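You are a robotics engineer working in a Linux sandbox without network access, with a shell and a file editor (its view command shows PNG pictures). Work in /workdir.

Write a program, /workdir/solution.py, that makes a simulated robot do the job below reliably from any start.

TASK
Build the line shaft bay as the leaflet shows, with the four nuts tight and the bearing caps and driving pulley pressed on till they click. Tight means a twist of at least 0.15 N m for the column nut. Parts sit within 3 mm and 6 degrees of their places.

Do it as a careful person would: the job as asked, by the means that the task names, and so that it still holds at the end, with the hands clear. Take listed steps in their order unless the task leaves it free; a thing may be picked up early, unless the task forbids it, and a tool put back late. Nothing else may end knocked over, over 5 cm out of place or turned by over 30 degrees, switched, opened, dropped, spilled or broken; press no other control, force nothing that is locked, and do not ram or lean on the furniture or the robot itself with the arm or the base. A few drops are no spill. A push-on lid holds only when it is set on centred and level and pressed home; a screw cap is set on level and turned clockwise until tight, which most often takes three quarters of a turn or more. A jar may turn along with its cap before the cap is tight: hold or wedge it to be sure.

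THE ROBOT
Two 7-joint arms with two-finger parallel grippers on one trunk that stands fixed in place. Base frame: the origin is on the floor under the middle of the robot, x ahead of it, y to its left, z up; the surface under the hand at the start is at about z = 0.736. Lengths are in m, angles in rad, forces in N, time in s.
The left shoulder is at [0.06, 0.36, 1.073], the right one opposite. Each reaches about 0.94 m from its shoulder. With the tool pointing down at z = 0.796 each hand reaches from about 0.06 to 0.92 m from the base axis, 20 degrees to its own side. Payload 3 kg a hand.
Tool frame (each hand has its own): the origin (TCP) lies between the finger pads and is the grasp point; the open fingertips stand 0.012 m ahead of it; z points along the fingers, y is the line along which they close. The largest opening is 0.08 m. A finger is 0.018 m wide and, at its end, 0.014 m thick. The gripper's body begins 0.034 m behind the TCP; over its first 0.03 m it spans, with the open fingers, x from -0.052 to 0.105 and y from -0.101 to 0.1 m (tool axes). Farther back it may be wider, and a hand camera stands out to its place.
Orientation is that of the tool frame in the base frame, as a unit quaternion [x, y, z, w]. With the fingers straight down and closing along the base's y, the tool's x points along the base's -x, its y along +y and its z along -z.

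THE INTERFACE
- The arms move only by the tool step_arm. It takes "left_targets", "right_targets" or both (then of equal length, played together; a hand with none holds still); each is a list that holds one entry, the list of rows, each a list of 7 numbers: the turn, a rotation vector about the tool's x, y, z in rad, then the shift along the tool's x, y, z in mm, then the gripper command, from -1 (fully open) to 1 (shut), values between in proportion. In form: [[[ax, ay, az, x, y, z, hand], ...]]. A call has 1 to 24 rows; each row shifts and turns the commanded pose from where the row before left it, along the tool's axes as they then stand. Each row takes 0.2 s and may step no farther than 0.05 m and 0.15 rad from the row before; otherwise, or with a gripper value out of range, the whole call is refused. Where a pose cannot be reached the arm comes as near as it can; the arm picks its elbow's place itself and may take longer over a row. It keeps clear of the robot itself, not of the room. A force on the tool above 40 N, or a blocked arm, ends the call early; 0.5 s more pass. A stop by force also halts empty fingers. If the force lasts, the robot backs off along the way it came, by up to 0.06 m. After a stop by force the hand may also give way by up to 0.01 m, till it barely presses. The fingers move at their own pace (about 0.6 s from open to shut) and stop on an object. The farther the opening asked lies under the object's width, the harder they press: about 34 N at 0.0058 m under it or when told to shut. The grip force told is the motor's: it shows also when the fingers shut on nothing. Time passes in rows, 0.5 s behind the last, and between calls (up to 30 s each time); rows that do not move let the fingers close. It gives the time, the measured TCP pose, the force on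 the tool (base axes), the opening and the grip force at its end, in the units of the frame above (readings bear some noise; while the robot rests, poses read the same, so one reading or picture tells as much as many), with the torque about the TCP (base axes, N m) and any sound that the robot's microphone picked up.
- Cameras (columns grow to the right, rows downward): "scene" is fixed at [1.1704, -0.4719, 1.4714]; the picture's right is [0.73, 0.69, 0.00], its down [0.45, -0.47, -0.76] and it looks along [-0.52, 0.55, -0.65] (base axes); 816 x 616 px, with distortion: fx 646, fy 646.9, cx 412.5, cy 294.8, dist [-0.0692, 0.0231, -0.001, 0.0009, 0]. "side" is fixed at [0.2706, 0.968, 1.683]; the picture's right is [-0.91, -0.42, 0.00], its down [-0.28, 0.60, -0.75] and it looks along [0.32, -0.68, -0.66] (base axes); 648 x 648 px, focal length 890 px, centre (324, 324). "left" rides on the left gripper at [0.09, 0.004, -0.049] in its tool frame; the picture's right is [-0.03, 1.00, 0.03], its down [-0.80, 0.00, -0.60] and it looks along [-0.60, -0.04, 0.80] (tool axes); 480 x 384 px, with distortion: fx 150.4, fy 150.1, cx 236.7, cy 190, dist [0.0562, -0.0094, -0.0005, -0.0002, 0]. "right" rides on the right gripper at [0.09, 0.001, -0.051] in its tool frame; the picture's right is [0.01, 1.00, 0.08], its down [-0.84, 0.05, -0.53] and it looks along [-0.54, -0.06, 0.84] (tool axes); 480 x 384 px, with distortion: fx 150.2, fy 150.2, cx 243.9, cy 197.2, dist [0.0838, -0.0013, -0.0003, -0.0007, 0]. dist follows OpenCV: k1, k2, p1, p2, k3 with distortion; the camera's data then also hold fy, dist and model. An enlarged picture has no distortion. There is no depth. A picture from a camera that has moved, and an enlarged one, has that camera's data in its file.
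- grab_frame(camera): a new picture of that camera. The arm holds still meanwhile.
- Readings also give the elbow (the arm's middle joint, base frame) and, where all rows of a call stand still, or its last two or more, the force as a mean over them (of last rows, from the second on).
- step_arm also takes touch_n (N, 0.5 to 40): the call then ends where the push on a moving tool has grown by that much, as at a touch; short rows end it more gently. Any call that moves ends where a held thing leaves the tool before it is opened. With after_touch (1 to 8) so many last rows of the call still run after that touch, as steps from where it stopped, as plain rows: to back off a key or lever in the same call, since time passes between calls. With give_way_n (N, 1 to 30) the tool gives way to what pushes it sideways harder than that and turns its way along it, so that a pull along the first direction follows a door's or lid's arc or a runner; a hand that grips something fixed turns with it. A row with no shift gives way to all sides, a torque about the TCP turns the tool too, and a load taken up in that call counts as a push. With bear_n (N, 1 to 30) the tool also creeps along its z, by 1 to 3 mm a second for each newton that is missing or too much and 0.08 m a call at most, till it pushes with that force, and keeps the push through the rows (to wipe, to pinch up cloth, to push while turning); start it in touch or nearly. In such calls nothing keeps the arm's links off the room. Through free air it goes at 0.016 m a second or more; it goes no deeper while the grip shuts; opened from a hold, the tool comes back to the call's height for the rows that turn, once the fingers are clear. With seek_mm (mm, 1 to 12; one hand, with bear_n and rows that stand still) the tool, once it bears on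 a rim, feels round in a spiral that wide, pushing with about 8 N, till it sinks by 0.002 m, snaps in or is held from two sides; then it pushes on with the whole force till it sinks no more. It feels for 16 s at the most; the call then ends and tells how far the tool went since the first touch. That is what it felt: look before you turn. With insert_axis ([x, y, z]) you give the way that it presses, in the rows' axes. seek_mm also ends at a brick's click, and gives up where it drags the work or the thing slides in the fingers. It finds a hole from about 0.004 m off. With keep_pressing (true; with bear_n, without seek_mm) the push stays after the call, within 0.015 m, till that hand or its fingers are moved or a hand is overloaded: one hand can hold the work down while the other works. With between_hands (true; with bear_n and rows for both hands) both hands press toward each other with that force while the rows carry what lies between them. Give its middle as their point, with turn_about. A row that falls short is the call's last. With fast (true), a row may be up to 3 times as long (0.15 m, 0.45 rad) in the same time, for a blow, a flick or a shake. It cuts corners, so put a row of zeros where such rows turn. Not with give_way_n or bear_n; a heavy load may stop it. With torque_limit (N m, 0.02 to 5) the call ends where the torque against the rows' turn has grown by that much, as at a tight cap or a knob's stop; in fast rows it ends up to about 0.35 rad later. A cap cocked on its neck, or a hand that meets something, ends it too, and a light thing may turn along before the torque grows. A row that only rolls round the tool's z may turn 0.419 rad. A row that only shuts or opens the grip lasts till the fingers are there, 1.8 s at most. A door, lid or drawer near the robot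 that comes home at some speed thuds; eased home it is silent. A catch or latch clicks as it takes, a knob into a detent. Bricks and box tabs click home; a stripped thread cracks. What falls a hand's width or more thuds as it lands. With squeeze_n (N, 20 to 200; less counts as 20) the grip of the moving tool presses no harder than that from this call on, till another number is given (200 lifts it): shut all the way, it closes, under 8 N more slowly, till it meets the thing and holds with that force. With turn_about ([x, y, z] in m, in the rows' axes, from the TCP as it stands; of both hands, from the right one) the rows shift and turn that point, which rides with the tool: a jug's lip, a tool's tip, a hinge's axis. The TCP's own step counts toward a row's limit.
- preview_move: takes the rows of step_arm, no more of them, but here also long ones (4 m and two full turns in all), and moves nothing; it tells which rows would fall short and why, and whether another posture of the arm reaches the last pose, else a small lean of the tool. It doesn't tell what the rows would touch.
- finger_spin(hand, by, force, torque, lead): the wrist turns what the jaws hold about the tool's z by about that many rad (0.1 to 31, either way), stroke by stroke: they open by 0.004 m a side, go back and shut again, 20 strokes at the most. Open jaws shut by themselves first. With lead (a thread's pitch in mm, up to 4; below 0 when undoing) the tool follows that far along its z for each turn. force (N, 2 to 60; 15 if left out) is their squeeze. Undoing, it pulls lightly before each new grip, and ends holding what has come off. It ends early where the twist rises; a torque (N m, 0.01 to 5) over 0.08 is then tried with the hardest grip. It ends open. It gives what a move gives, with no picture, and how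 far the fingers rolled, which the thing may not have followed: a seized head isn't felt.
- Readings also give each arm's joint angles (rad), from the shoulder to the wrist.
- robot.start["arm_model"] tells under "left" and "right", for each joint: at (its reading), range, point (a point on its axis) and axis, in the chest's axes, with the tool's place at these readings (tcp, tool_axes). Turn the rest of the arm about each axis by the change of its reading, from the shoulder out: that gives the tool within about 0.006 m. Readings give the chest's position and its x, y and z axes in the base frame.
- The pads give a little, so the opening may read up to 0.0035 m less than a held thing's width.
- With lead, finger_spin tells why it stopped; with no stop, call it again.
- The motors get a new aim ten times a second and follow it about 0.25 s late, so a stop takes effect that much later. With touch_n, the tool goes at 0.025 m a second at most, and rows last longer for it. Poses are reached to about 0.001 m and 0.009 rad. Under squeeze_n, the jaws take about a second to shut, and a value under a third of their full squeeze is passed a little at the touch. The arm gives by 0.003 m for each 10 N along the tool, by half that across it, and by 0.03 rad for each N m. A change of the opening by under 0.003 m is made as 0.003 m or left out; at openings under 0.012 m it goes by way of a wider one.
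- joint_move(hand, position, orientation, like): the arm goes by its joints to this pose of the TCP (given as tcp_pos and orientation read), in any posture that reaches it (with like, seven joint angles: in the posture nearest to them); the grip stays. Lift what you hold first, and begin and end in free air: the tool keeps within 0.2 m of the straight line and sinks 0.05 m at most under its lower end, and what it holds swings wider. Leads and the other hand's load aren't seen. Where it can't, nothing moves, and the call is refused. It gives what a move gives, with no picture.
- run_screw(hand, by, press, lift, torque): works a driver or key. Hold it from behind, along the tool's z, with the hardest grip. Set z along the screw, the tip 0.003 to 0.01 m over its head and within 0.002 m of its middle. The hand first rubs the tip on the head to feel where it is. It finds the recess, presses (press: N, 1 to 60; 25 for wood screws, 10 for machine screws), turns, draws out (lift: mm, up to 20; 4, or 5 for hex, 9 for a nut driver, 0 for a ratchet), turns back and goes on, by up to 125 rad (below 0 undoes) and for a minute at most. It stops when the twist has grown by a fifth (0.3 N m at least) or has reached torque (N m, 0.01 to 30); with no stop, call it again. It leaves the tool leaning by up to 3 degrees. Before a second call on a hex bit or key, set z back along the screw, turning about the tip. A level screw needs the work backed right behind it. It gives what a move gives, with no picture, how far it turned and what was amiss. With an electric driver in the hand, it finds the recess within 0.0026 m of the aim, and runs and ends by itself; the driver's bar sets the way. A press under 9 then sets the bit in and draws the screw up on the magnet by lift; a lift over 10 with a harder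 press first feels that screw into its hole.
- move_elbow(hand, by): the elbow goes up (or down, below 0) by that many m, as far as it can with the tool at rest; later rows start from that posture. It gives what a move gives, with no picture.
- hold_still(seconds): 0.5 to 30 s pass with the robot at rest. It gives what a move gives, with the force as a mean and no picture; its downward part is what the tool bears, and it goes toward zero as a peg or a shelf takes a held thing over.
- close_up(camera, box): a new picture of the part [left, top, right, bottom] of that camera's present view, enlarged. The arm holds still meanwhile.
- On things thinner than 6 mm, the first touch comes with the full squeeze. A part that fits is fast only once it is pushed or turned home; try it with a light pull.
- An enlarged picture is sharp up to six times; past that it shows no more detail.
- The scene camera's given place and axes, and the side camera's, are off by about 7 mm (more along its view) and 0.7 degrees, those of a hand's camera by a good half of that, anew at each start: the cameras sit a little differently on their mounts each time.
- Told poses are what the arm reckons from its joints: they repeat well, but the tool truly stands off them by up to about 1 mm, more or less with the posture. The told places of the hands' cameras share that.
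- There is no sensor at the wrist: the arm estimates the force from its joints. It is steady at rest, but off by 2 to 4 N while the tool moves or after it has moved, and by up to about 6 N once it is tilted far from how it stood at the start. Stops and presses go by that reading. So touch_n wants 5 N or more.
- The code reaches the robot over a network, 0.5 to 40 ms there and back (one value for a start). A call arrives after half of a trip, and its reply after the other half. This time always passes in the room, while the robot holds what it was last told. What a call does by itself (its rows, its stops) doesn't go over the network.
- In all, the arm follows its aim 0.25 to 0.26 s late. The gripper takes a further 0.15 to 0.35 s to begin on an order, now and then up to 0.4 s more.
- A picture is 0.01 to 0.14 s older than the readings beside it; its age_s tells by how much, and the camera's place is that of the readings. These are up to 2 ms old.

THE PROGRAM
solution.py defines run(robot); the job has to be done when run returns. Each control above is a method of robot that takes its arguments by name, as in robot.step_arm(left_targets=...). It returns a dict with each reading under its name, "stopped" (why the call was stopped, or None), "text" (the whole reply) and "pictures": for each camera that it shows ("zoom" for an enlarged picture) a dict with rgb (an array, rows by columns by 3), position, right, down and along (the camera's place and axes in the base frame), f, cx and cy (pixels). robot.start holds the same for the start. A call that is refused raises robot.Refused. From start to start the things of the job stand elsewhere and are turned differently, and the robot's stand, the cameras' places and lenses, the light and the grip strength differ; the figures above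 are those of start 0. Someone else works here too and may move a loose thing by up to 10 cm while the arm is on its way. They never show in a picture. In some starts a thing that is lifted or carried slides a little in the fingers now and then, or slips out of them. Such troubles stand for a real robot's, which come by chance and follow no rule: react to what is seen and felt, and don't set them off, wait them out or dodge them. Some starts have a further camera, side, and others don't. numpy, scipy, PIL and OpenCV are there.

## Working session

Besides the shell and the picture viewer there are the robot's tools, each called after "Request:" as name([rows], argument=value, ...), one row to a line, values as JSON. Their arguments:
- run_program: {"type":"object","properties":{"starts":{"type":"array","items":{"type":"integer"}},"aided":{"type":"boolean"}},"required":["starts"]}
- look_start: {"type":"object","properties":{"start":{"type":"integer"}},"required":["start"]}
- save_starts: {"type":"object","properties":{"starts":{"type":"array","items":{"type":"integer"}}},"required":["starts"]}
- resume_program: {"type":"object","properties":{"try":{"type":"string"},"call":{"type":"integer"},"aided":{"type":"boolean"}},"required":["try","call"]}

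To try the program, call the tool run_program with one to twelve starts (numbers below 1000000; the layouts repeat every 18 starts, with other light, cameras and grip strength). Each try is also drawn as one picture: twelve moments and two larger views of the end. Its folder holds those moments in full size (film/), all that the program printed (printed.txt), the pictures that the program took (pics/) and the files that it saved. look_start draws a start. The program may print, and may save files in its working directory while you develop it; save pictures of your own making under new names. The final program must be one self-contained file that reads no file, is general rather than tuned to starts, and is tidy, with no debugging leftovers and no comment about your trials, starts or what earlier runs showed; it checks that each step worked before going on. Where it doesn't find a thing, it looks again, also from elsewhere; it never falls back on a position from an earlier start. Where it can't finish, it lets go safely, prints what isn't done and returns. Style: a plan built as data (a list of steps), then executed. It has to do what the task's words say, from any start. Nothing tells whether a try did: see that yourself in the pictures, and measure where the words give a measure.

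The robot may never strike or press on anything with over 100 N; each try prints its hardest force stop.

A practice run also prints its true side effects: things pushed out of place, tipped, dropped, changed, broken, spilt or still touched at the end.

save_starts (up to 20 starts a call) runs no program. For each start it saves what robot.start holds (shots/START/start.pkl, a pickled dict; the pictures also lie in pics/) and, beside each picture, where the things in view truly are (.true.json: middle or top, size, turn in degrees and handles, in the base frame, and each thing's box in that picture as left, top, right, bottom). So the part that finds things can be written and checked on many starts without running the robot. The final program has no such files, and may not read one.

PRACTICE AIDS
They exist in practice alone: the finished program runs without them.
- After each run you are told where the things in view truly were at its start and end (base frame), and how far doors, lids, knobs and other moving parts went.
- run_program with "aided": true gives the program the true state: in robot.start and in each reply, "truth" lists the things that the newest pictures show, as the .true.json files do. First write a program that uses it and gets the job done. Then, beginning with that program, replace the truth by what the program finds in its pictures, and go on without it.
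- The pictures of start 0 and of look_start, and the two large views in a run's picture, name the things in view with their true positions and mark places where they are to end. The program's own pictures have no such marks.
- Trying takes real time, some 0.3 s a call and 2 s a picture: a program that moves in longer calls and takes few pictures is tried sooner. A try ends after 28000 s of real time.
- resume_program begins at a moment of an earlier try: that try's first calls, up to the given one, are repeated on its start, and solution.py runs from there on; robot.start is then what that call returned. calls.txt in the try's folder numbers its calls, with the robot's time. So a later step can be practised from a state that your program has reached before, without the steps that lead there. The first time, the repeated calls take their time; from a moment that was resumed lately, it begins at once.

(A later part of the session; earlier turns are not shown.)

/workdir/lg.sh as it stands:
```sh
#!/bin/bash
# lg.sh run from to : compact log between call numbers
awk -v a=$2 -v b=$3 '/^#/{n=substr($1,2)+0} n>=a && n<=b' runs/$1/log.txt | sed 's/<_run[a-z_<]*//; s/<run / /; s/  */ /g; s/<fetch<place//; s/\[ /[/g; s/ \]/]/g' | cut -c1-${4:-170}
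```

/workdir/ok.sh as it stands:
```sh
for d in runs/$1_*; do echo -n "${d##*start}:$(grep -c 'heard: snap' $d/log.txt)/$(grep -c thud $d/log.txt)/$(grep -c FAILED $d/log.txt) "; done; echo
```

```bash
cd /workdir && sh ok.sh 055; ./lg.sh 055_start152 440 490 150 | grep -v "^ fit.*identify" | grep -v "hold [rl]" | cut -c1-150 | awk 'NR<14 || NR>34'; ./lg.sh 055_start143 588 660 200 | grep -E "TAKE|ID |!!|sight<"
```

```text
142:3/0/0 143:3/2/0 144:3/0/0 145:3/2/0 146:3/0/0 147:3/0/0 148:3/0/0 149:3/1/0 150:3/0/0 151:3/0/0 152:0/0/1 153:3/0/0 
#440 t596 step l screw_on p[840.2 65.2 903.6] F[-1.7 -1.3 -1.4] M-0.08 g23.1/43 
#441 t600 step l screw_on p[839.9 65.6 905.1] F[3.9 0.1 -0.4] M0.17 g33.3/0 
#442 t603 step l screw_on p[840.3 64.9 904.4] F[1.4 -2.5 1.6] M0.08 g22.7/43 
#443 t606 step l screw_on p[840. 66.1 903.4] F[1.5 1.8 -1.] M0.00 g32.9/0 
#444 t610 step l screw_on p[840.4 64.9 903.1] F[-0.4 -1.3 -0.5] M-0.01 g23.1/43 
#445 t613 step l screw_on p[839.5 65. 904.1] F[2.2 2.2 1.9] M0.09 g33.3/0 
#446 t617 step l screw_on p[840.5 64.8 904.] F[1.8 -2.3 0.1] M-0.10 g22.7/43 
#447 t620 step l screw_on p[840.5 65.6 904.5] F[2.9 1.3 -0.5] M-0.14 g32.5/0 
#448 t623 step l screw_on p[839.8 65.2 904.1] F[1.5 -1.6 2.] M-0.13 g23.1/43 
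#449 t626 step l screw_on p[839.9 65.9 904.2] F[1.3 1.1 0.] M0.08 g33.3/0 
#450 t630 step l screw_on p[840.3 64.4 903.8] F[-2.7 -0.6 3.3] M-0.01 g22.7/43 
#451 t633 step l screw_on p[840.3 66.2 903.8] F[2.9 1.2 1.] M0.06 g32.5/0 
#452 t636 step l screw_on p[840.2 64.4 903.2] F[1.6 0.5 -1.3] M-0.08 g23.1/43 
#474 t710 step l screw_on p[840.1 64.4 904.6] F[0.3 0.4 -0.5] M0.01 g22.7/43 
#475 t713 step l screw_on p[840. 65.6 904.6] F[0.7 1.2 0.4] M-0.13 g32.5/0 
#476 t716 step l screw_on p[839.9 65.2 904.3] F[1.2 -2.3 2.3] M-0.06 g23.1/43 
#477 t720 step l screw_on p[840.7 65.8 903.7] F[2.7 1.7 -0.4] M-0.02 g33.3/0 
#478 t723 step l screw_on p[839.5 64.5 903.2] F[-0.8 -2.5 0.4] M0.07 g22.7/43 
#479 t726 step l screw_on p[841. 65.7 904.3] F[1.2 1.1 -1.2] M0.10 g32.5/0 
#480 t730 step l screw_on p[840. 64.5 904.] F[0.7 -1.2 3.1] M0.07 g23.1/43 
#481 t733 step l screw_on p[840.2 66.3 904.] F[2.4 2.6 -1.3] M-0.08 g32.9/0 
#482 t736 step l screw_on p[840.2 64.6 903.9] F[0.4 -1.9 1.6] M0.27 g22.7/43 
#483 t740 step l screw_on p[839.6 65.5 903.2] F[2.1 0.8 -0.5] M0.12 g32.5/0 
#484 t743 step l screw_on p[844.8 66. 909.7] F[17.5 0.5 10.5] M-0.08 g19.2/34 
!! far right nut: the nut is not on its stud
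#485 t746 step l let_go<recover p[840.8 65.2 944.3] F[-0.7 -0.2 0.1] M-0.10 g26.9/0 
#486 t748 step l go<travel<stands p[840.4 65.5 1041.9] F[1. 0.2 -2.1] M-0.07 g26.9/0 J[-0.1 0.8 0.6 1.2 -0.5 0.7 -3.1]
#487 t753 step l go<travel<stands p[777.3 60.9 1042.7] F[0.1 0.4 0.7] M-0.05 g26.9/0 J[0.3 1. 0.2 0.7 -0.2 1.6 -0.6]
#488 t756 step l go<travel<stands p[800.4 39. 1043.] F[-0.2 1.2 -0.2] M0.07 g26.9/0 J[0.4 0.9 0. 0.9 -0.1 1.2 0.5]
#489 t757 step l stands<find_parts<recover p[800.3 38.9 1043.2] F[-0.9 1.3 -0.5] M0.08 g79.8/0 
!! near left nut: the nut slipped out of the fingers
 ID [677. 2.] nut0:0.67 nut1:0.36 nut2:0.57 bea0:0.25 bea1:0.27 bea2:0.35 cap0:0.26 cap1:0.24 cap2:0.44 => ADDED
 ID [583. 267.] nut0:0.05 nut1:0.14 nut2:0.08 bea0:0.15 bea1:0.19 bea2:0.12 cap0:0.15 cap1:0.22 cap2:0.13 => 
 ID [594. 342.] nut0:0.06 nut1:0.17 nut2:0.10 bea0:0.17 bea1:0.20 bea2:0.14 cap0:0.15 cap1:0.15 cap2:0.13 => 
 ID [589. 309.] nut0:0.07 nut1:0.13 nut2:0.08 bea0:0.17 bea1:0.18 bea2:0.13 cap0:0.13 cap1:0.18 cap2:0.14 => 
 ID [574. 201.] nut0:0.06 nut1:0.13 nut2:0.08 bea0:0.16 bea1:0.19 bea2:0.14 cap0:0.14 cap1:0.20 cap2:0.13 => 
 TAKE nut 0 left w24 cost9 [677. 2. 752.] yaw-60 tilt0 roll-30 bend[42. 0.] slack84 -> [663. -93. 899.] yaw-61 tilt0 roll-24 bend[61. 0.] slack52
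#603 t955 hold l look<sight<reach p[675.9 2.7 832.] F[0.9 0.3 1.3] M0.06 g45.5/0 
 fit322 @604 sight<reach<take NUT met 0.57 len 100 x [0.28 0.21 -0.54 0. 0. 0.]
#606 t958 hold l look<sight<reach p[678.4 5. 786.8] F[-0.3 -0.6 1.] M-0.04 g45.5/0 
 fit323 @607 sight<reach<take NUT met 0.40 len 207 x [0.59 -1.21 -0.69 0. 0. 0.]
!! near left nut: the nut is not where it was
 ID [676. 2.] nut0:0.51 nut1:0.34 nut2:0.63 bea0:0.26 bea1:0.21 bea2:0.37 cap0:0.26 cap1:0.27 cap2:0.44 => 
 ID [578. 225.] nut0:0.06 nut1:0.14 nut2:0.08 bea0:0.18 bea1:0.24 bea2:0.12 cap0:0.16 cap1:0.20 cap2:0.13 => 
 ID [585. 275.] nut0:0.05 nut1:0.14 nut2:0.09 bea0:0.16 bea1:0.25 bea2:0.16 cap0:0.15 cap1:0.20 cap2:0.13 => 
 ID [568. 151.] nut0:0.04 nut1:0.14 nut2:0.08 bea0:0.16 bea1:0.23 bea2:0.16 cap0:0.14 cap1:0.26 cap2:0.15 => 
 ID [575. 206.] nut0:0.07 nut1:0.13 nut2:0.08 bea0:0.16 bea1:0.18 bea2:0.16 cap0:0.15 cap1:0.21 cap2:0.14 => 
 ID [677. 2.] nut0:0.56 nut0:0.23 nut1:0.38 nut1:0.37 nut2:0.54 nut2:0.39 bea0:0.26 bea0:0.26 bea1:0.22 bea1:0.23 bea2:0.40 bea2:0.31 cap0:0.26 cap0:0.25 cap1:0.24 cap1:0.28 cap2:0.43 cap2:0.38 => ADD
 TAKE nut 0 left w24 cost9 [677. 2. 752.] yaw-60 tilt0 roll-30 bend[42. 0.] slack84 -> [663. -93. 899.] yaw-61 tilt0 roll-24 bend[61. 0.] slack52
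#633 t1018 hold l look<sight<reach p[677.1 0.3 831.8] F[0.1 1.5 1.3] M0.12 g45.5/0 
 fit334 @634 sight<reach<take NUT met 0.57 len 100 x [0.23 -0.24 -0.42 0. 0. 0.]
#636 t1021 hold l look<sight<reach p[678.9 5.2 786.1] F[0.2 0.1 1.2] M0.02 g45.5/0 
 fit335 @637 sight<reach<take NUT met 0.38 len 207 x [0.32 -1.23 -0.8 0. 0. 0.]
!! near left nut: the nut is not where it was
 ID [677. 2.] nut0:0.50 nut1:0.36 nut2:0.56 bea0:0.21 bea1:0.22 bea2:0.36 cap0:0.24 cap1:0.24 cap2:0.38 => 0.40 0.32 0.57 0.20 0.18 0.24 0.24 0.21 0.28 ADDED
 ID [557. 75.] nut0:0.13 nut1:0.16 nut2:0.10 bea0:0.16 bea1:0.24 bea2:0.25 cap0:0.23 cap1:0.39 cap2:0.23 => 
 ID [568. 147.] nut0:0.04 nut1:0.10 nut2:0.07 bea0:0.14 bea1:0.17 bea2:0.15 cap0:0.15 cap1:0.26 cap2:0.11 => 
 TAKE nut 2 left w24 cost45 [677. 4. 754.] yaw-81 tilt20 roll-55 bend[22. 16.] slack119 -> [566. -8. 757.] yaw-150 tilt50 roll-102 bend[4. 49.] slack195
#655 t1054 hold l look<sight<reach p[674.8 2.5 832.8] F[-0.3 0.5 2.5] M-0.01 g45.5/0 
 fit341 @656 sight<reach<take NUT met 0.64 len 131 x [-0.04 -0.02 -0.06 0. 0. -0.]
 fit342 @656 sight<reach<take NUT met 0.64 len 132 x [-0.2 0.25 0.19 0. 0. -0.17]
#658 t1058 hold l look<sight<reach p[676.2 5.7 789.2] F[0.5 2.1 1.9] M-0.03 g45.5/0 
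 fit343 @659 sight<reach<take NUT met 0.70 len 261 x [-0.39 -0.6 -0.59 0. 0. -0.33]
```

```bash
cd /workdir && python3 - <<'E'
import cv2,numpy as np
a=cv2.imread('runs/055_start143/ov/343.jpg');b=cv2.imread('runs/055_start143/raw/659.jpg')
cv2.imwrite('v/a.png',cv2.resize(np.hstack([a,b]),None,fx=1.2,fy=1.2));print('ok')
E
./lg.sh 055_start143 660 850 200 | grep -E "TAKE|ADDED|!!"; ./lg.sh 055_start143 325 365 200 | grep -E "TAKE|ADDED|!!|fit.*sight<";  ./lg.sh 055_start145 935 965 200 | grep -E "TAKE|ADDED|!!|fit.*sight<"; ./lg.sh 055_start153 316 350 200 | grep -E "TAKE|ADDED|!!|fit.*sight<"
```

```text
ok
 ID [569. -3.] nut0:0.24 nut1:0.76 nut2:0.23 bea0:0.36 bea1:0.25 bea2:0.35 cap0:0.29 cap1:0.26 cap2:0.41 => 0.33 0.74 0.26 0.30 0.25 0.37 0.26 0.23 0.33 ADDED
 TAKE nut 1 left w16 cost8 [568. -4. 754.] yaw-58 tilt0 roll-23 bend[30. 0.] slack171 -> [592. 132. 754.] yaw-60 tilt0 roll-37 bend[25. 0.] slack216
 ID [587. 144.] nut0:0.24 nut1:0.83 nut2:0.31 bea0:0.31 bea1:0.35 bea2:0.58 cap0:0.37 cap1:0.27 cap2:0.49 => 0.25 0.75 0.30 0.30 0.23 0.42 0.26 0.22 0.42 ADDED
 TAKE nut 1 left w24 cost41 [589. 145. 756.] yaw-150 tilt20 roll-133 bend[42. 15.] slack179 -> [602. 188. 754.] yaw-60 tilt48 roll-32 bend[66. 23.] slack84
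 ID [604. 185.] nut0:0.60 nut1:0.30 nut2:0.32 bea0:0.20 bea1:0.20 bea2:0.25 cap0:0.22 cap1:0.17 cap2:0.25 => ADDED
 TAKE nut 0 right w24 cost13 [527. -245. 752.] yaw30 tilt0 roll-16 bend[14. 0.] slack310 -> [663. -93. 899.] yaw44 tilt0 roll-21 bend[48. 0.] slack146
 TAKE nut 0 right w24 cost25 [604. 185. 752.] yaw60 tilt0 roll-15 bend[54. 0.] slack28 -> [662. -243. 899.] yaw29 tilt0 roll-18 bend[43. 0.] slack193
!! near right nut: the nut slipped out of the fingers
 TAKE girder 0 left w24 cost16 [763. 223. 752.] yaw-6 tilt0 roll6 bend[43. 0.] slack81 -> [612. 0. 752.] yaw-15 tilt0 roll18 bend[34. 0.] slack137
 fit153 @334 sight<reach<take GIRDER met 0.58 len 395 x [0.52 -0.88 -1.67 0. 0. 0.01]
 fit154 @334 sight<reach<take GIRDER met 0.58 len 395 x [0.52 -0.88 -1.68 0. 0. 1.1]
 fit155 @337 sight<reach<take GIRDER met 0.20 len 769 x [0.71 -1.02 0.15 0. 0. -0.07]
!! right girder: the girder is not where it was
 ID [675. 227.] gir0:0.60 gir0:0.60 gir1:0.35 gir1:0.59 gir1:0.55 gir2:0.44 => ADDED
 TAKE girder 0 left w24 cost14 [675. 227. 752.] yaw-5 tilt0 roll7 bend[31. 0.] slack166 -> [612. 0. 752.] yaw-15 tilt0 roll18 bend[34. 0.] slack137
 fit427 @940 sight<reach<take CAP met 0.88 len 214 x [-0.14 0.66 -0.37 0. 0. 0.24]
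 fit428 @943 sight<reach<take CAP met 0.16 len 411 x [0.13 0.26 -0.17 0. 0. 0.28]
!! right cap: the cap is not where it was
 ID [590. 67.] nut0:0.23 nut1:0.66 nut2:0.29 bea0:0.55 bea1:0.39 bea2:0.62 cap0:0.85 cap1:0.56 cap2:0.55 => ADDED
 TAKE cap 0 right w33 cost23 [592. 76. 752.] yaw6 tilt0 roll33 bend[38. 0.] slack109 -> [786. -207. 916.] yaw74 tilt0 roll-62 bend[60. 0.] slack64
 fit445 @955 sight<reach<take CAP met 0.88 len 215 x [0.03 -0.06 -0.32 0. 0. -0.11]
 fit446 @955 sight<reach<take CAP met 0.88 len 215 x [0.04 -0.04 -0.35 0. 0. -4.03]
 fit447 @958 sight<reach<take CAP met 0.90 len 411 x [-0.1 -0.33 0.51 0. 0. -0.15]
 fit152 @323 sight<reach<take GIRDER met 0.72 len 395 x [0.45 -0.98 -1.59 0. 0. 0.06]
 fit153 @323 sight<reach<take GIRDER met 0.73 len 395 x [0.45 -0.98 -1.59 0. 0. -1.04]
 fit154 @323 sight<reach<take GIRDER met 0.73 len 395 x [0.45 -0.99 -1.59 0. 0. 1.14]
 fit155 @326 sight<reach<take GIRDER met 0.16 len 644 x [0.97 -0.48 0.28 0. 0. -0.88]
!! left girder: the girder is not where it was
 ID [793. 288.] gir0:0.61 gir0:0.70 gir1:0.34 gir1:0.52 gir1:0.50 gir2:0.59 => 0.63 0.61 0.30 0.31 0.28 0.48 ADDED
 TAKE girder 0 left w24 cost18 [793. 288. 748.] yaw-12 tilt0 roll-6 bend[46. 0.] slack60 -> [726. 14. 873.] yaw10 tilt0 roll38 bend[58. 0.] slack57
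 fit178 @344 sight<reach<take GIRDER met 0.71 len 395 x [-0.09 -0.66 -1.58 0. 0. -0.04]
 fit179 @344 sight<reach<take GIRDER met 0.71 len 395 x [-0.09 -1.65 -1.58 0. 0. -1.13]
 fit180 @347 sight<reach<take GIRDER met 0.70 len 643 x [-0.07 0.33 0.38 0. 0. -0.1]
```

View /workdir/v/a.png

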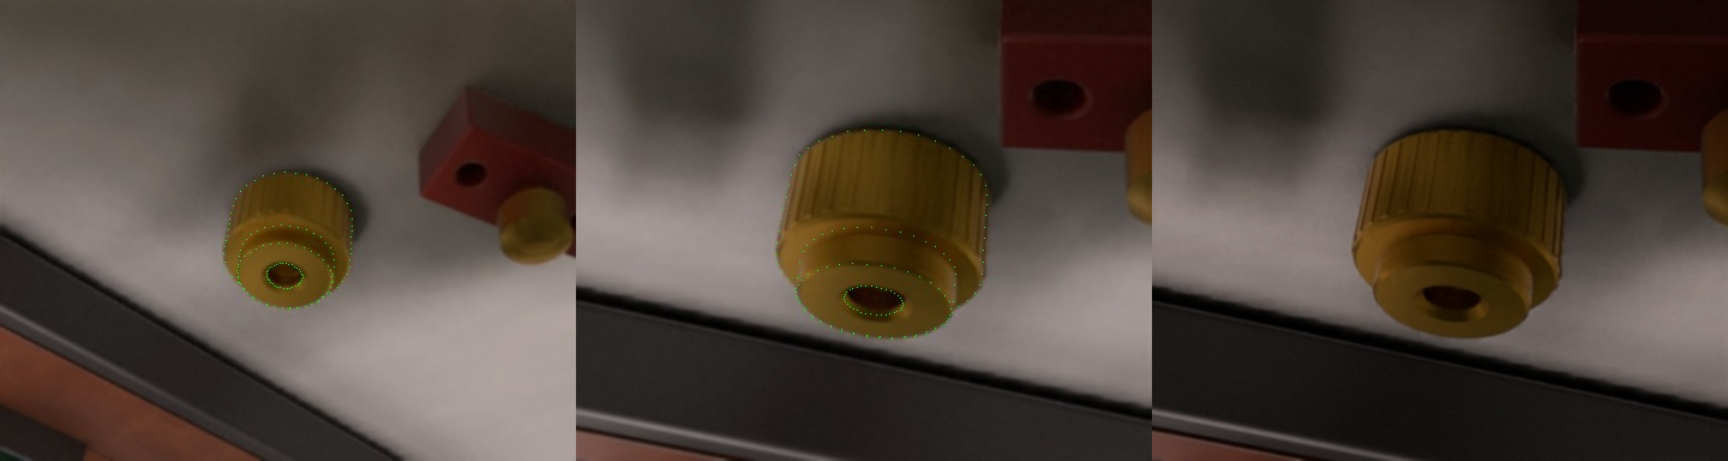

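```bash
cd /workdir && wc -l src/* && cat ed.py && cat src/70*
```

```text
   201 src/10_geometry.py
    64 src/20_shapes.py
   226 src/30_vision.py
    80 src/35_chart.py
   250 src/40_arm.py
   548 src/50_bench.py
   206 src/60_survey.py
   433 src/70_skills.py
    48 src/80_plan.py
  2056 total
def sub(f,a,b,n=1):
    import glob
    f=glob.glob(f'/workdir/src/{f}*')[0] if f[0].isdigit() else f
    s=open(f).read(); assert a in s,(f,a); open(f,'w').write(s.replace(a,b) if n==0 else s.replace(a,b,n))
def between(f,a,b,new):
    import glob
    f=glob.glob(f'/workdir/src/{f}*')[0] if f[0].isdigit() else f
    s=open(f).read();i=s.index(a);j=s.index(b,i+1) if b else len(s);open(f,'w').write(s[:i]+new+s[j:])
# ---------------------------------------------------------------- handling the parts

HOME = 2.0       # a part is in its seat when the hand has come so near to where it should be
THREAD = 2250.0  # a little over the turn that takes a nut down its stud
TIGHT = 0.17     # a little over the twist, in N m, that it has to bear


class Builder(Surveyor):
    """Takes parts, puts them in their seats and makes them fast."""

    # seeing closely

    def sight(self, arm, part, views, span):
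        """Add a picture of a loose part to the views and correct its pose; a part that has gone is forgotten."""
        views.append(arm.look(part.surround(span + 4)))
        pose, met = best_fit(part.shape, part.turnings(12 if len(views) == 1 else 0, 1.5), views, span,
                             part.doubt(2, 1, 3), self.hiders(part))
        if met < LIKELY:
            self.forget(part)
            raise Trouble(f"the {part.kind.name} is not where it was")
        part.pose, part.met = pose, 1.0

    def forget(self, part):
        self.bench.parts.remove(part)
        self.last_seen = part.pose

    def sight_held(self, arm):
        """Measure how the held part sits in the fingers; returns whether it was made out there."""
        def best_of(guesses, spread, best, margin):
            for guess in guesses:
                found = fit(part.shape, guess, views, spread, reaches=(2,) + FINE, axes=arm.pose)
                best = found if found[1] > best[1] + margin else best
            return best

        part, firm = arm.held, (0.7, 0.3, 0.5, 0.3, 0.7, 0.4)
        arm.settle()
        part.pose = arm.pose @ arm.grasp
        views = [arm.look(part.surround(8))]
        if np.ptp(part.shape.corners, axis=0).max() > 80:
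            views += [arm.look(apply(part.pose @ shift(*joint), slab(50, 50, -22, 22))) for joint in part.kind.joints]
        pose, met = best_of([part.pose], firm, (part.pose, 0.0), 0)
        pose, met = best_of([shift(z=-sag) @ part.pose for sag in (2, 4, 6)], firm, (pose, met), 0.04)
        if met < 0.65:
            pitches = [arm.pose @ turn(y=pitch) @ arm.grasp for pitch in np.arange(-30, 31, 1.5)]
            finds = search(part.shape, pitches, views, 12, plane=arm.pose[:3, [0, 2]].T)
            pose, met = best_of(finds, (2, 0.3, 2, 0.5, 3, 0.8), (pose, met), 0.08)
        if met > 0.25:
            arm.grasp = inverse(arm.pose) @ pose
        return met > LIKELY

    def sight_floor(self, arm):
        """Follow the floor if it has shifted a little."""
        bench = self.bench
        view, hiders = arm.look(apply(bench.floor, slab(270, 196, 10, 30))), self.hiders(Thing(DECK, bench.floor))
        floor, met = fit(DECK, bench.floor, [view], (3, 3, 0, 0, 0, 1.5), hiders, WIDE)
        if met > SURE and np.abs(apply(floor, FLOOR.corners) - apply(bench.floor, FLOOR.corners)).max() > 2.5:
            bench.place_floor(floor)

    def sight_seat(self, arm, kind, seat, views):
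        """Add pictures of the places where a part is to sit; returns the floor's pose as they tell it."""
        floor, joints, seat = self.bench.floor, apply(seat, kind.joints), shift(*seat[:3, 3])
        views += [arm.look(apply(floor, joint + slab(52, 52, -18, 18))) for joint in joints]
        supports = [thing for thing in self.bench.things()
                    if thing.seat is not None and thing.shape in kind.on and room_round(thing.shape, thing.seat, joints) < 25]

        def placer(camera, thing, own):
            return lambda x: (camera, floor @ seat @ nudge(x) @ inverse(seat) @ thing.seat @ nudge(x[own:]))

        sights = [Sight(view, thing.shape, placer(view.pose, thing, 6 * number), self.hiders(thing))
                  for view in views for number, thing in enumerate(supports, 1)]
        play = (0.6, 0.6, 0, 0, 0, 3) if len(supports) > 1 else (0,) * 6
        x, met, _ = max((adjust(sights, (2, 2, 1, 0, 0, 1) + play * len(supports), (3, 2) + FINE, first)
                         for first in RESTARTS), key=lambda found: found[1])
        if met < 0.3:
            self.floor_moved = True
            raise Trouble(f"the seat of the {kind.name} is not to be seen")
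        floor = floor @ seat @ nudge(x) @ inverse(seat)
        if kind.shape is NUT:
            column = shift(*seat[:2, 3], DECK_Z)
            return fit(STUD, floor @ column, views, (1, 1, 0.5, 0, 0, 0))[0] @ inverse(column)
        return floor

    def inspect(self, arm, part, floor):
        """Check that a part which was let go sits in its seat; if not, it counts as loose again."""
        pose, stand, joints = floor @ part.seat, arm.pose, part.kind.joints
        for aside in (0, 30, -30):
            if aside:
                self.go(arm, shift(z=25) @ stand @ shift(y=aside))
            views = [arm.look(apply(pose @ shift(*joint), slab(52, 52, -10, 30))) for joint in joints]
            found, met = fit(part.shape, pose, views, (0.5, 0.5, 3, 1, 1, 1), self.hiders(part), (4, 3, 2) + FINE)
            proud = (apply(found, joints) - apply(pose, joints))[:, 2].max()
            if met > LIKELY and proud < 3:
                return
        if met < LIKELY:
            self.forget(part)
            raise Trouble(f"the {part.kind.name} is not in its seat")
        part.pose, part.seat = found, None
        raise Trouble(f"the {part.kind.name} stands {proud:.1f} mm proud of its seat")

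    def locate(self, part, views):
        """The pose of a seated part as the views show it."""
        poses = [part.pose @ shift(*first) for first in (*RESTARTS, *np.outer((-6, -4, 4), part.kind.axis))]
        pose, met = max((fit(part.shape, pose, views, (2, 2, 2, 0, 0, 0), self.hiders(part), (3, 2) + FINE) for pose in poses),
                        key=lambda found: found[1])
        if met < 0.3:
            self.floor_moved = True
            raise Trouble(f"the {part.kind.name} is not to be seen in its seat")
        return pose

    # taking and setting down

    def reach(self, way):
        """Bring the open fingers round a part, by two looks at it."""
        arm, part, grip, views = way.arm, way.part, way.grip, []
        part.pose = way.start
        swing = self.bench.askance(arm, shift(z=45) @ lifted(part.pose @ grip.entry, 35), part.middle)
        self.travel(arm, swing[0])
        arm.move(opening=way.opening)
        self.sight(arm, part, views, 9)
        arm.glide(*swing, arm.drawn_in(lifted(part.pose @ grip.entry, 35)))
        self.sight(arm, part, views, 3)
        part.barred += (part.pose @ grip.entry,)
        arm.arrive(part.barred[-1])
        part.barred = ()

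    def take(self, way):
        self.reach(way)
        self.grasp(way)

    def grasp(self, way, out=UP):
        """Shut the fingers on a part and draw it out of its place."""
        arm, part, grip = way.arm, way.part, way.grip
        arm.move(opening=SHUT)
        arm.width, arm.span = grip.width, grip.span
        if grip.makeshift:
            arm.width, part.pose = max(arm.gap + 1, 6), arm.pose @ inverse(grip.pose)
        if not arm.grips_part:
            self.forget(part)
            raise Trouble(f"the fingers missed the {part.kind.name}")
        arm.held, arm.errand = part, (part.pose if out is UP else way.goal, way.goal)
        arm.grasp = inverse(arm.pose) @ part.pose
        arm.grasp[1, 3] = inverse(grip.pose)[1, 3]
        arm.glide(shift(*25 * out) @ arm.pose, step=10)
        if not self.sight_held(arm) and not grip.makeshift:
            raise Trouble(f"the {part.kind.name} sits askew in the fingers")

    def release(self, arm, pose, seat=None):
        part, arm.held = arm.held, None
        part.pose, part.seat = pose, seat
        arm.move(opening=arm.span + 7)
        arm.glide(arm.drawn_in(lifted(arm.pose, 45)), step=15)
        return part

    def lower(self, arm, spot):
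        """Carry the held part to a spot, till it touches what is under it."""
        self.travel(arm, shift(z=25) @ spot @ inverse(arm.grasp))
        self.sight_held(arm)
        rest = spot @ inverse(arm.grasp)
        arm.glide(shift(z=15) @ rest, shift(z=5) @ rest, step=10)
        arm.expect(rest, 10)
        arm.move(shift(z=-1) @ rest, step=2, touch_n=6)

    def set_down(self, arm, spot):
        self.lower(arm, spot)
        self.release(arm, spot)

    def relay(self, way):
        """Move a part to another place on the table; it is looked for anew there if it may have settled otherwise."""
        part = way.part
        self.take(way)
        self.set_down(way.arm, way.goal)
        part.lie = part.stand
        if way.grip.makeshift or part.fallen:
            self.forget(part)
            self.find_parts()

    def fetch(self, kind, seat, arms):
        """Get a part into a hand that reaches the seat with it; returns the arm and the seat as the part will lie."""
        for _ in range(8):
            way, direct = self.bench.choose(kind, seat, arms)
            if direct:
                self.take(way)
                self.rig.sounds.clear()
                return way.arm, inverse(self.bench.floor) @ way.goal
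            if not way:
                break
            self.relay(way)
        for part in self.bench.loose(kind):
            self.forget(part)
        raise Trouble(f"no hand can bring a {kind.name} to its place")

    # the steps of the plan

    def make_room(self):
        """Move the parts aside that lie too close to where the frames will stand."""
        for way in itertools.islice(iter(self.bench.precaution, None), len(self.bench.parts)):
            self.relay(way)

    def line_up(self, arm, kind, seat):
        """Bring the held part just over its seat; returns the floor's pose as this hand sees it there."""
        views, goal = [], self.bench.floor @ seat
        swing = self.bench.askance(arm, shift(z=kind.depth + 50) @ goal @ inverse(arm.grasp) @ shift(y=20), goal[:3, 3])
        self.travel(arm, swing[0])
        self.sight_floor(arm)
        floor = self.sight_seat(arm, kind, seat, views)
        arm.glide(*swing, arm.drawn_in(shift(z=kind.depth + 10) @ floor @ seat @ inverse(arm.grasp)), step=20)
        self.sight_held(arm)
        floor = self.sight_seat(arm, kind, seat, views)
        arm.arrive(shift(z=kind.depth + 2) @ floor @ seat @ inverse(arm.grasp))
        return floor

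    @staticmethod
    def insert(arm, home, force, search_width):
        """Push the held part down, easing off between the pushes; returns how far the hand is short of home."""
        arm.move(shift(z=-0.5) @ home, step=3, touch_n=7)
        for options in ({}, {}, {"seek_mm": search_width} if search_width else {}):
            arm.bear_down(force, **options)
            if arm.pose[2, 3] < home[2, 3] + HOME:
                break
            arm.ease_off(force)
        return arm.pose[2, 3] - home[2, 3]

    @staticmethod
    def unjam(arm, force):
        """Open the fingers, so that a part which sticks in its seat can right itself, and push it again."""
        part, arm.held = arm.held, None
        arm.move(opening=arm.span + 5)
        arm.move(opening=SHUT)
        arm.held = part
        arm.bear_down(force)

    def place(self, kind, seat):
        """Put a part into its seat and return it. Once it has entered it is not drawn back, lest it lift the frame."""
        arm, seat = self.fetch(kind, seat, self.arms)
        for search_width in (0, 2, 3):
            floor = self.line_up(arm, kind, seat)
            home = floor @ seat @ inverse(arm.grasp)
            short = self.insert(arm, home, kind.push, search_width)
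            if short < min(kind.depth - 1.3, 8) or self.rig.clicked:
                if short > HOME and not self.rig.clicked:
                    self.unjam(arm, kind.push + 6)
                part = self.release(arm, self.bench.floor @ seat, seat)
                if not self.rig.clicked:
                    self.inspect(arm, part, floor)
                return part
            arm.glide(arm.drawn_in(shift(z=kind.depth + 5) @ home), step=5)
        raise Trouble(f"the {kind.name} does not go into its seat")

    def screw_on(self, kind, seat):
        """Set a nut on its stud and turn it, stroke by stroke, till it bears the twist that is asked for."""
        nut, opening = self.bench.seated(kind, seat) or self.place(kind, shift(z=6) @ seat), 33
        axis = shift(*(self.bench.floor @ seat)[:3, 3])
        arm, stroke = self.bench.stroke(nut, axis, opening)
        aside = stroke[:min(len(stroke) // 2, 12) + 1:3]
        self.travel(arm, shift(z=50) @ axis @ aside[-1])
        arm.move(opening=opening)
        view = arm.look(nut.surround(8))
        arm.glide(*(arm.drawn_in(shift(z=25) @ axis @ pose) for pose in aside[::-1]))
        axis[:2, 3] = self.locate(nut, [view, arm.look(nut.surround(8))])[:2, 3]
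        arm.arrive(axis @ stroke[0])
        stroke, arm.width = [axis @ pose for pose in stroke], 24
        swing, poses = NOTCH * (len(stroke) - 1), stroke[:-1:3] + stroke[-1:]
        for turned_by in np.arange(swing, THREAD + 900, swing):
            arm.glide(*(shift(z=-0.8) @ pose for pose in poses), opening=SHUT)
            if not arm.grips_part:
                self.forget(nut)
                raise Trouble("the nut is not on its stud")
            arm.glide(*poses[::-1], opening=opening)
            if turned_by > THREAD and self.try_twist(arm, stroke[:5], opening) > TIGHT:
                arm.glide(arm.drawn_in(shift(z=30) @ arm.pose), step=15)
                nut.pose, nut.seat = self.bench.floor @ seat, seat
                if self.locate(nut, [arm.look(nut.surround(8))])[2, 3] < nut.pose[2, 3] + 3:
                    return
                break
        raise Trouble("the nut is not tight on the girder")

    @staticmethod
    def try_twist(arm, poses, opening):
        """The twist that a nut bears without turning, from a short try at each of the poses."""
        twists = []
        for pose, onward in zip(poses, poses[1:]):
            arm.glide(pose)
            arm.glide(*(blend(pose, onward, share) for share in np.arange(0, 0.5, 0.07)), opening=SHUT)
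            loaded = arm.twist
            arm.move(opening=opening)
            twists.append(loaded - arm.twist)
        arm.glide(*poses[-2::-1])
        return np.mean(sorted(twists)[-2:])

    def snap_on(self, kind, seat):
        """Set a cap on its bearing and push it down with the shut fingertips till it clicks."""
        cap = self.bench.seated(kind, seat) or self.place(kind, shift(z=1) @ seat)
        top = shift(*apply(cap.pose, (0, 0, cap.shape.high[2])))
        poses = [top @ hand_pose((0, 0, 0), yaw, lean) @ shift(z=-12) for yaw in AROUND for lean in (0, 10, 20)]
        arm, pose = self.bench.best_pose(poses, SHUT, self.arms, cap)
        self.travel(arm, shift(z=30) @ pose)
        pose = self.locate(cap, [arm.look(cap.surround(8))]) @ inverse(cap.pose) @ pose
        arm.move(opening=SHUT)
        arm.arrive(shift(z=3) @ pose)
        for force in (20, 28, 36):
            arm.bear_down(force)
            if self.rig.clicked:
                break
        arm.glide(arm.drawn_in(shift(z=30) @ pose), step=15)
        if not self.rig.clicked:
            raise Trouble("the cap did not click")

    def sight_end(self, arm, part, end, pose):
        """Look at a part at an end of the shaft, from above and from beside a pose in the end's frame.

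        The end's x points along the shaft. Returns its pose as this hand sees it.
        """
        floor, region = self.bench.floor, apply(self.bench.floor @ end, slab(60, 60, -22, 22))
        self.travel(arm, floor @ shift(z=80) @ end @ shift(-25) @ pose)
        view = arm.look(region)
        arm.glide(arm.drawn_in(floor @ shift(0, -70, 35) @ end @ shift(-30) @ pose), step=20)
        return self.locate(part, [view, arm.look(region)]) @ inverse(part.pose) @ floor @ end

    def touch_end(self, arm, part, end, opening, leans):
        """Put the side of the fingertips against a part at an end of the shaft, and keep them there."""
        place = self.bench.floor @ end
        poses = [place @ turn(x=roll) @ hand_pose((0, 0, 0), 0, lean) @ shift(9, 0, -9) for roll in ROLLS for lean in leans]
        pose = inverse(place) @ self.bench.best_pose(poses, opening, [arm], part)[1]
        place = self.sight_end(arm, part, end, pose)
        arm.glide(place @ shift(-25, 0, 20) @ pose, place @ shift(-8) @ pose, step=15, opening=opening)
        arm.arrive(place @ shift(-0.5) @ pose)
        arm.busy = True

    def back_shaft(self):
        """Hold the left hand behind the shaft's left end, if it is not there yet."""
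        if not self.arms[0].busy:
            self.touch_end(self.arms[0], self.bench.shaft, SHAFT_SEAT @ shift(SHAFT.low[0]), SHUT, (0, 15, 30))

    def squeeze(self, force):
        """Press both hands towards each other along the shaft, up to a force or a click, and ease off again."""
        axis = self.bench.floor[:3, 0]
        for _ in range(30):
            if self.rig.clicked or self.rig.pinch(axis) > force:
                break
            self.rig.close_in(0.8 * axis)
        for _ in range(2):
            self.rig.close_in(-0.45 * max(0, self.rig.pinch(axis)) * axis)

    def slide_on(self, arm, seat):
        """Slide the held pulley onto the shaft's end; returns the pulley."""
        end, axis = level(*seat[:3, 3], 180), self.bench.floor[:3, 0]
        floor = self.sight_end(arm, self.bench.shaft, end, inverse(end) @ seat @ inverse(arm.grasp)) @ inverse(end)
        arm.busy = True
        self.back_shaft()
        self.sight_held(arm)
        home = floor @ seat @ inverse(arm.grasp)
        arm.glide(shift(*axis * 26) @ home, step=15)
        arm.arrive(shift(*axis * 21) @ home)
        arm.move(shift(*-axis) @ home, step=3, touch_n=7)
        self.squeeze(12)
        if (arm.pose - home)[:3, 3] @ axis > 8:
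            arm.glide(shift(*axis * 26) @ home, step=5)
            raise Trouble("the pulley does not go onto the shaft")
        return self.release(arm, self.bench.floor @ seat, seat)

    def push_home(self, arm, pulley):
        """Push the pulley's hub with the fingertips and draw both hands back; returns whether it has clicked."""
        if not self.rig.clicked:
            self.back_shaft()
            self.touch_end(arm, pulley, shift(11) @ level(*pulley.seat[:3, 3], 180), 12, (20, 30))
            self.squeeze(28)
        self.rig.close_in(-6 * self.bench.floor[:3, 0])
        for either in self.arms:
            either.busy = False
        return self.rig.clicked

    def turn_round(self, arm, pulley):
        """Draw the pulley off the shaft, stand it on the table and take it from the other side before it can roll."""
        pulley.keyed = True
        way, poses = self.bench.half_turn(pulley, arm)
        self.reach(way)
        pulley.seat, pulley.lie = None, PULLEY_LIES[1]
        self.grasp(way, self.bench.floor[:3, 0])
        self.lower(arm, way.goal)
        pulley.pose, arm.held = way.goal @ turn(z=180), None
        arm.move(None, None, None, opening=arm.span + 3)
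        arm.glide(*poses, opening=OPEN)
        self.grasp(way)

    def press_on(self, kind, seat):
        """Put the pulley on and press it till it clicks. Its faces look alike, but it clicks only one way round."""
        arm, pulley = self.arms[1], self.bench.seated(kind, seat)
        if not pulley:
            pulley = self.slide_on(arm, shift(-25) @ self.fetch(kind, shift(25) @ seat, [arm])[1])
        if not self.push_home(arm, pulley):
            seat = pulley.seat
            self.turn_round(arm, pulley)
            if not self.push_home(arm, self.slide_on(arm, seat)):
                raise Trouble("the pulley did not click")

    # after a trouble

    def let_go(self):
        """Lift the hands off the work and put back what they hold."""
        for arm in self.arms:
            if arm.held and not arm.grips_part:
                part, arm.held = arm.held, None
                part.pose = arm.pose @ arm.grasp
                if distance(part.pose, arm.errand[1]) < part.kind.depth + 3:
                    part.pose = arm.errand[1]
                else:
                    self.forget(part)
            if arm.pose[2, 3] < self.bench.table + 220:
                above = shift(z=40) @ arm.pose if arm.held else lifted(arm.pose, 40)
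                arm.move(arm.drawn_in(above), step=10, opening=None if arm.held else arm.gap + 8)
            arm.busy = False
        for arm in self.arms:
            try:
                if arm.held:
                    self.set_down(arm, arm.errand[0])
            except Blocked:
                if arm.held:
                    self.forget(self.release(arm, arm.pose @ arm.grasp))

    def recover(self):
        """Get ready for another attempt: empty the hands and look for what is missing."""
        self.let_go()
        if self.floor_moved:
            self.find_floor(0)
        if self.bench.parts:
            self.find_parts()

    def withdraw(self):
        self.let_go()
        for arm in sorted(self.arms, key=lambda arm: -arm.pose[2, 3]):
            self.rest(arm)
```

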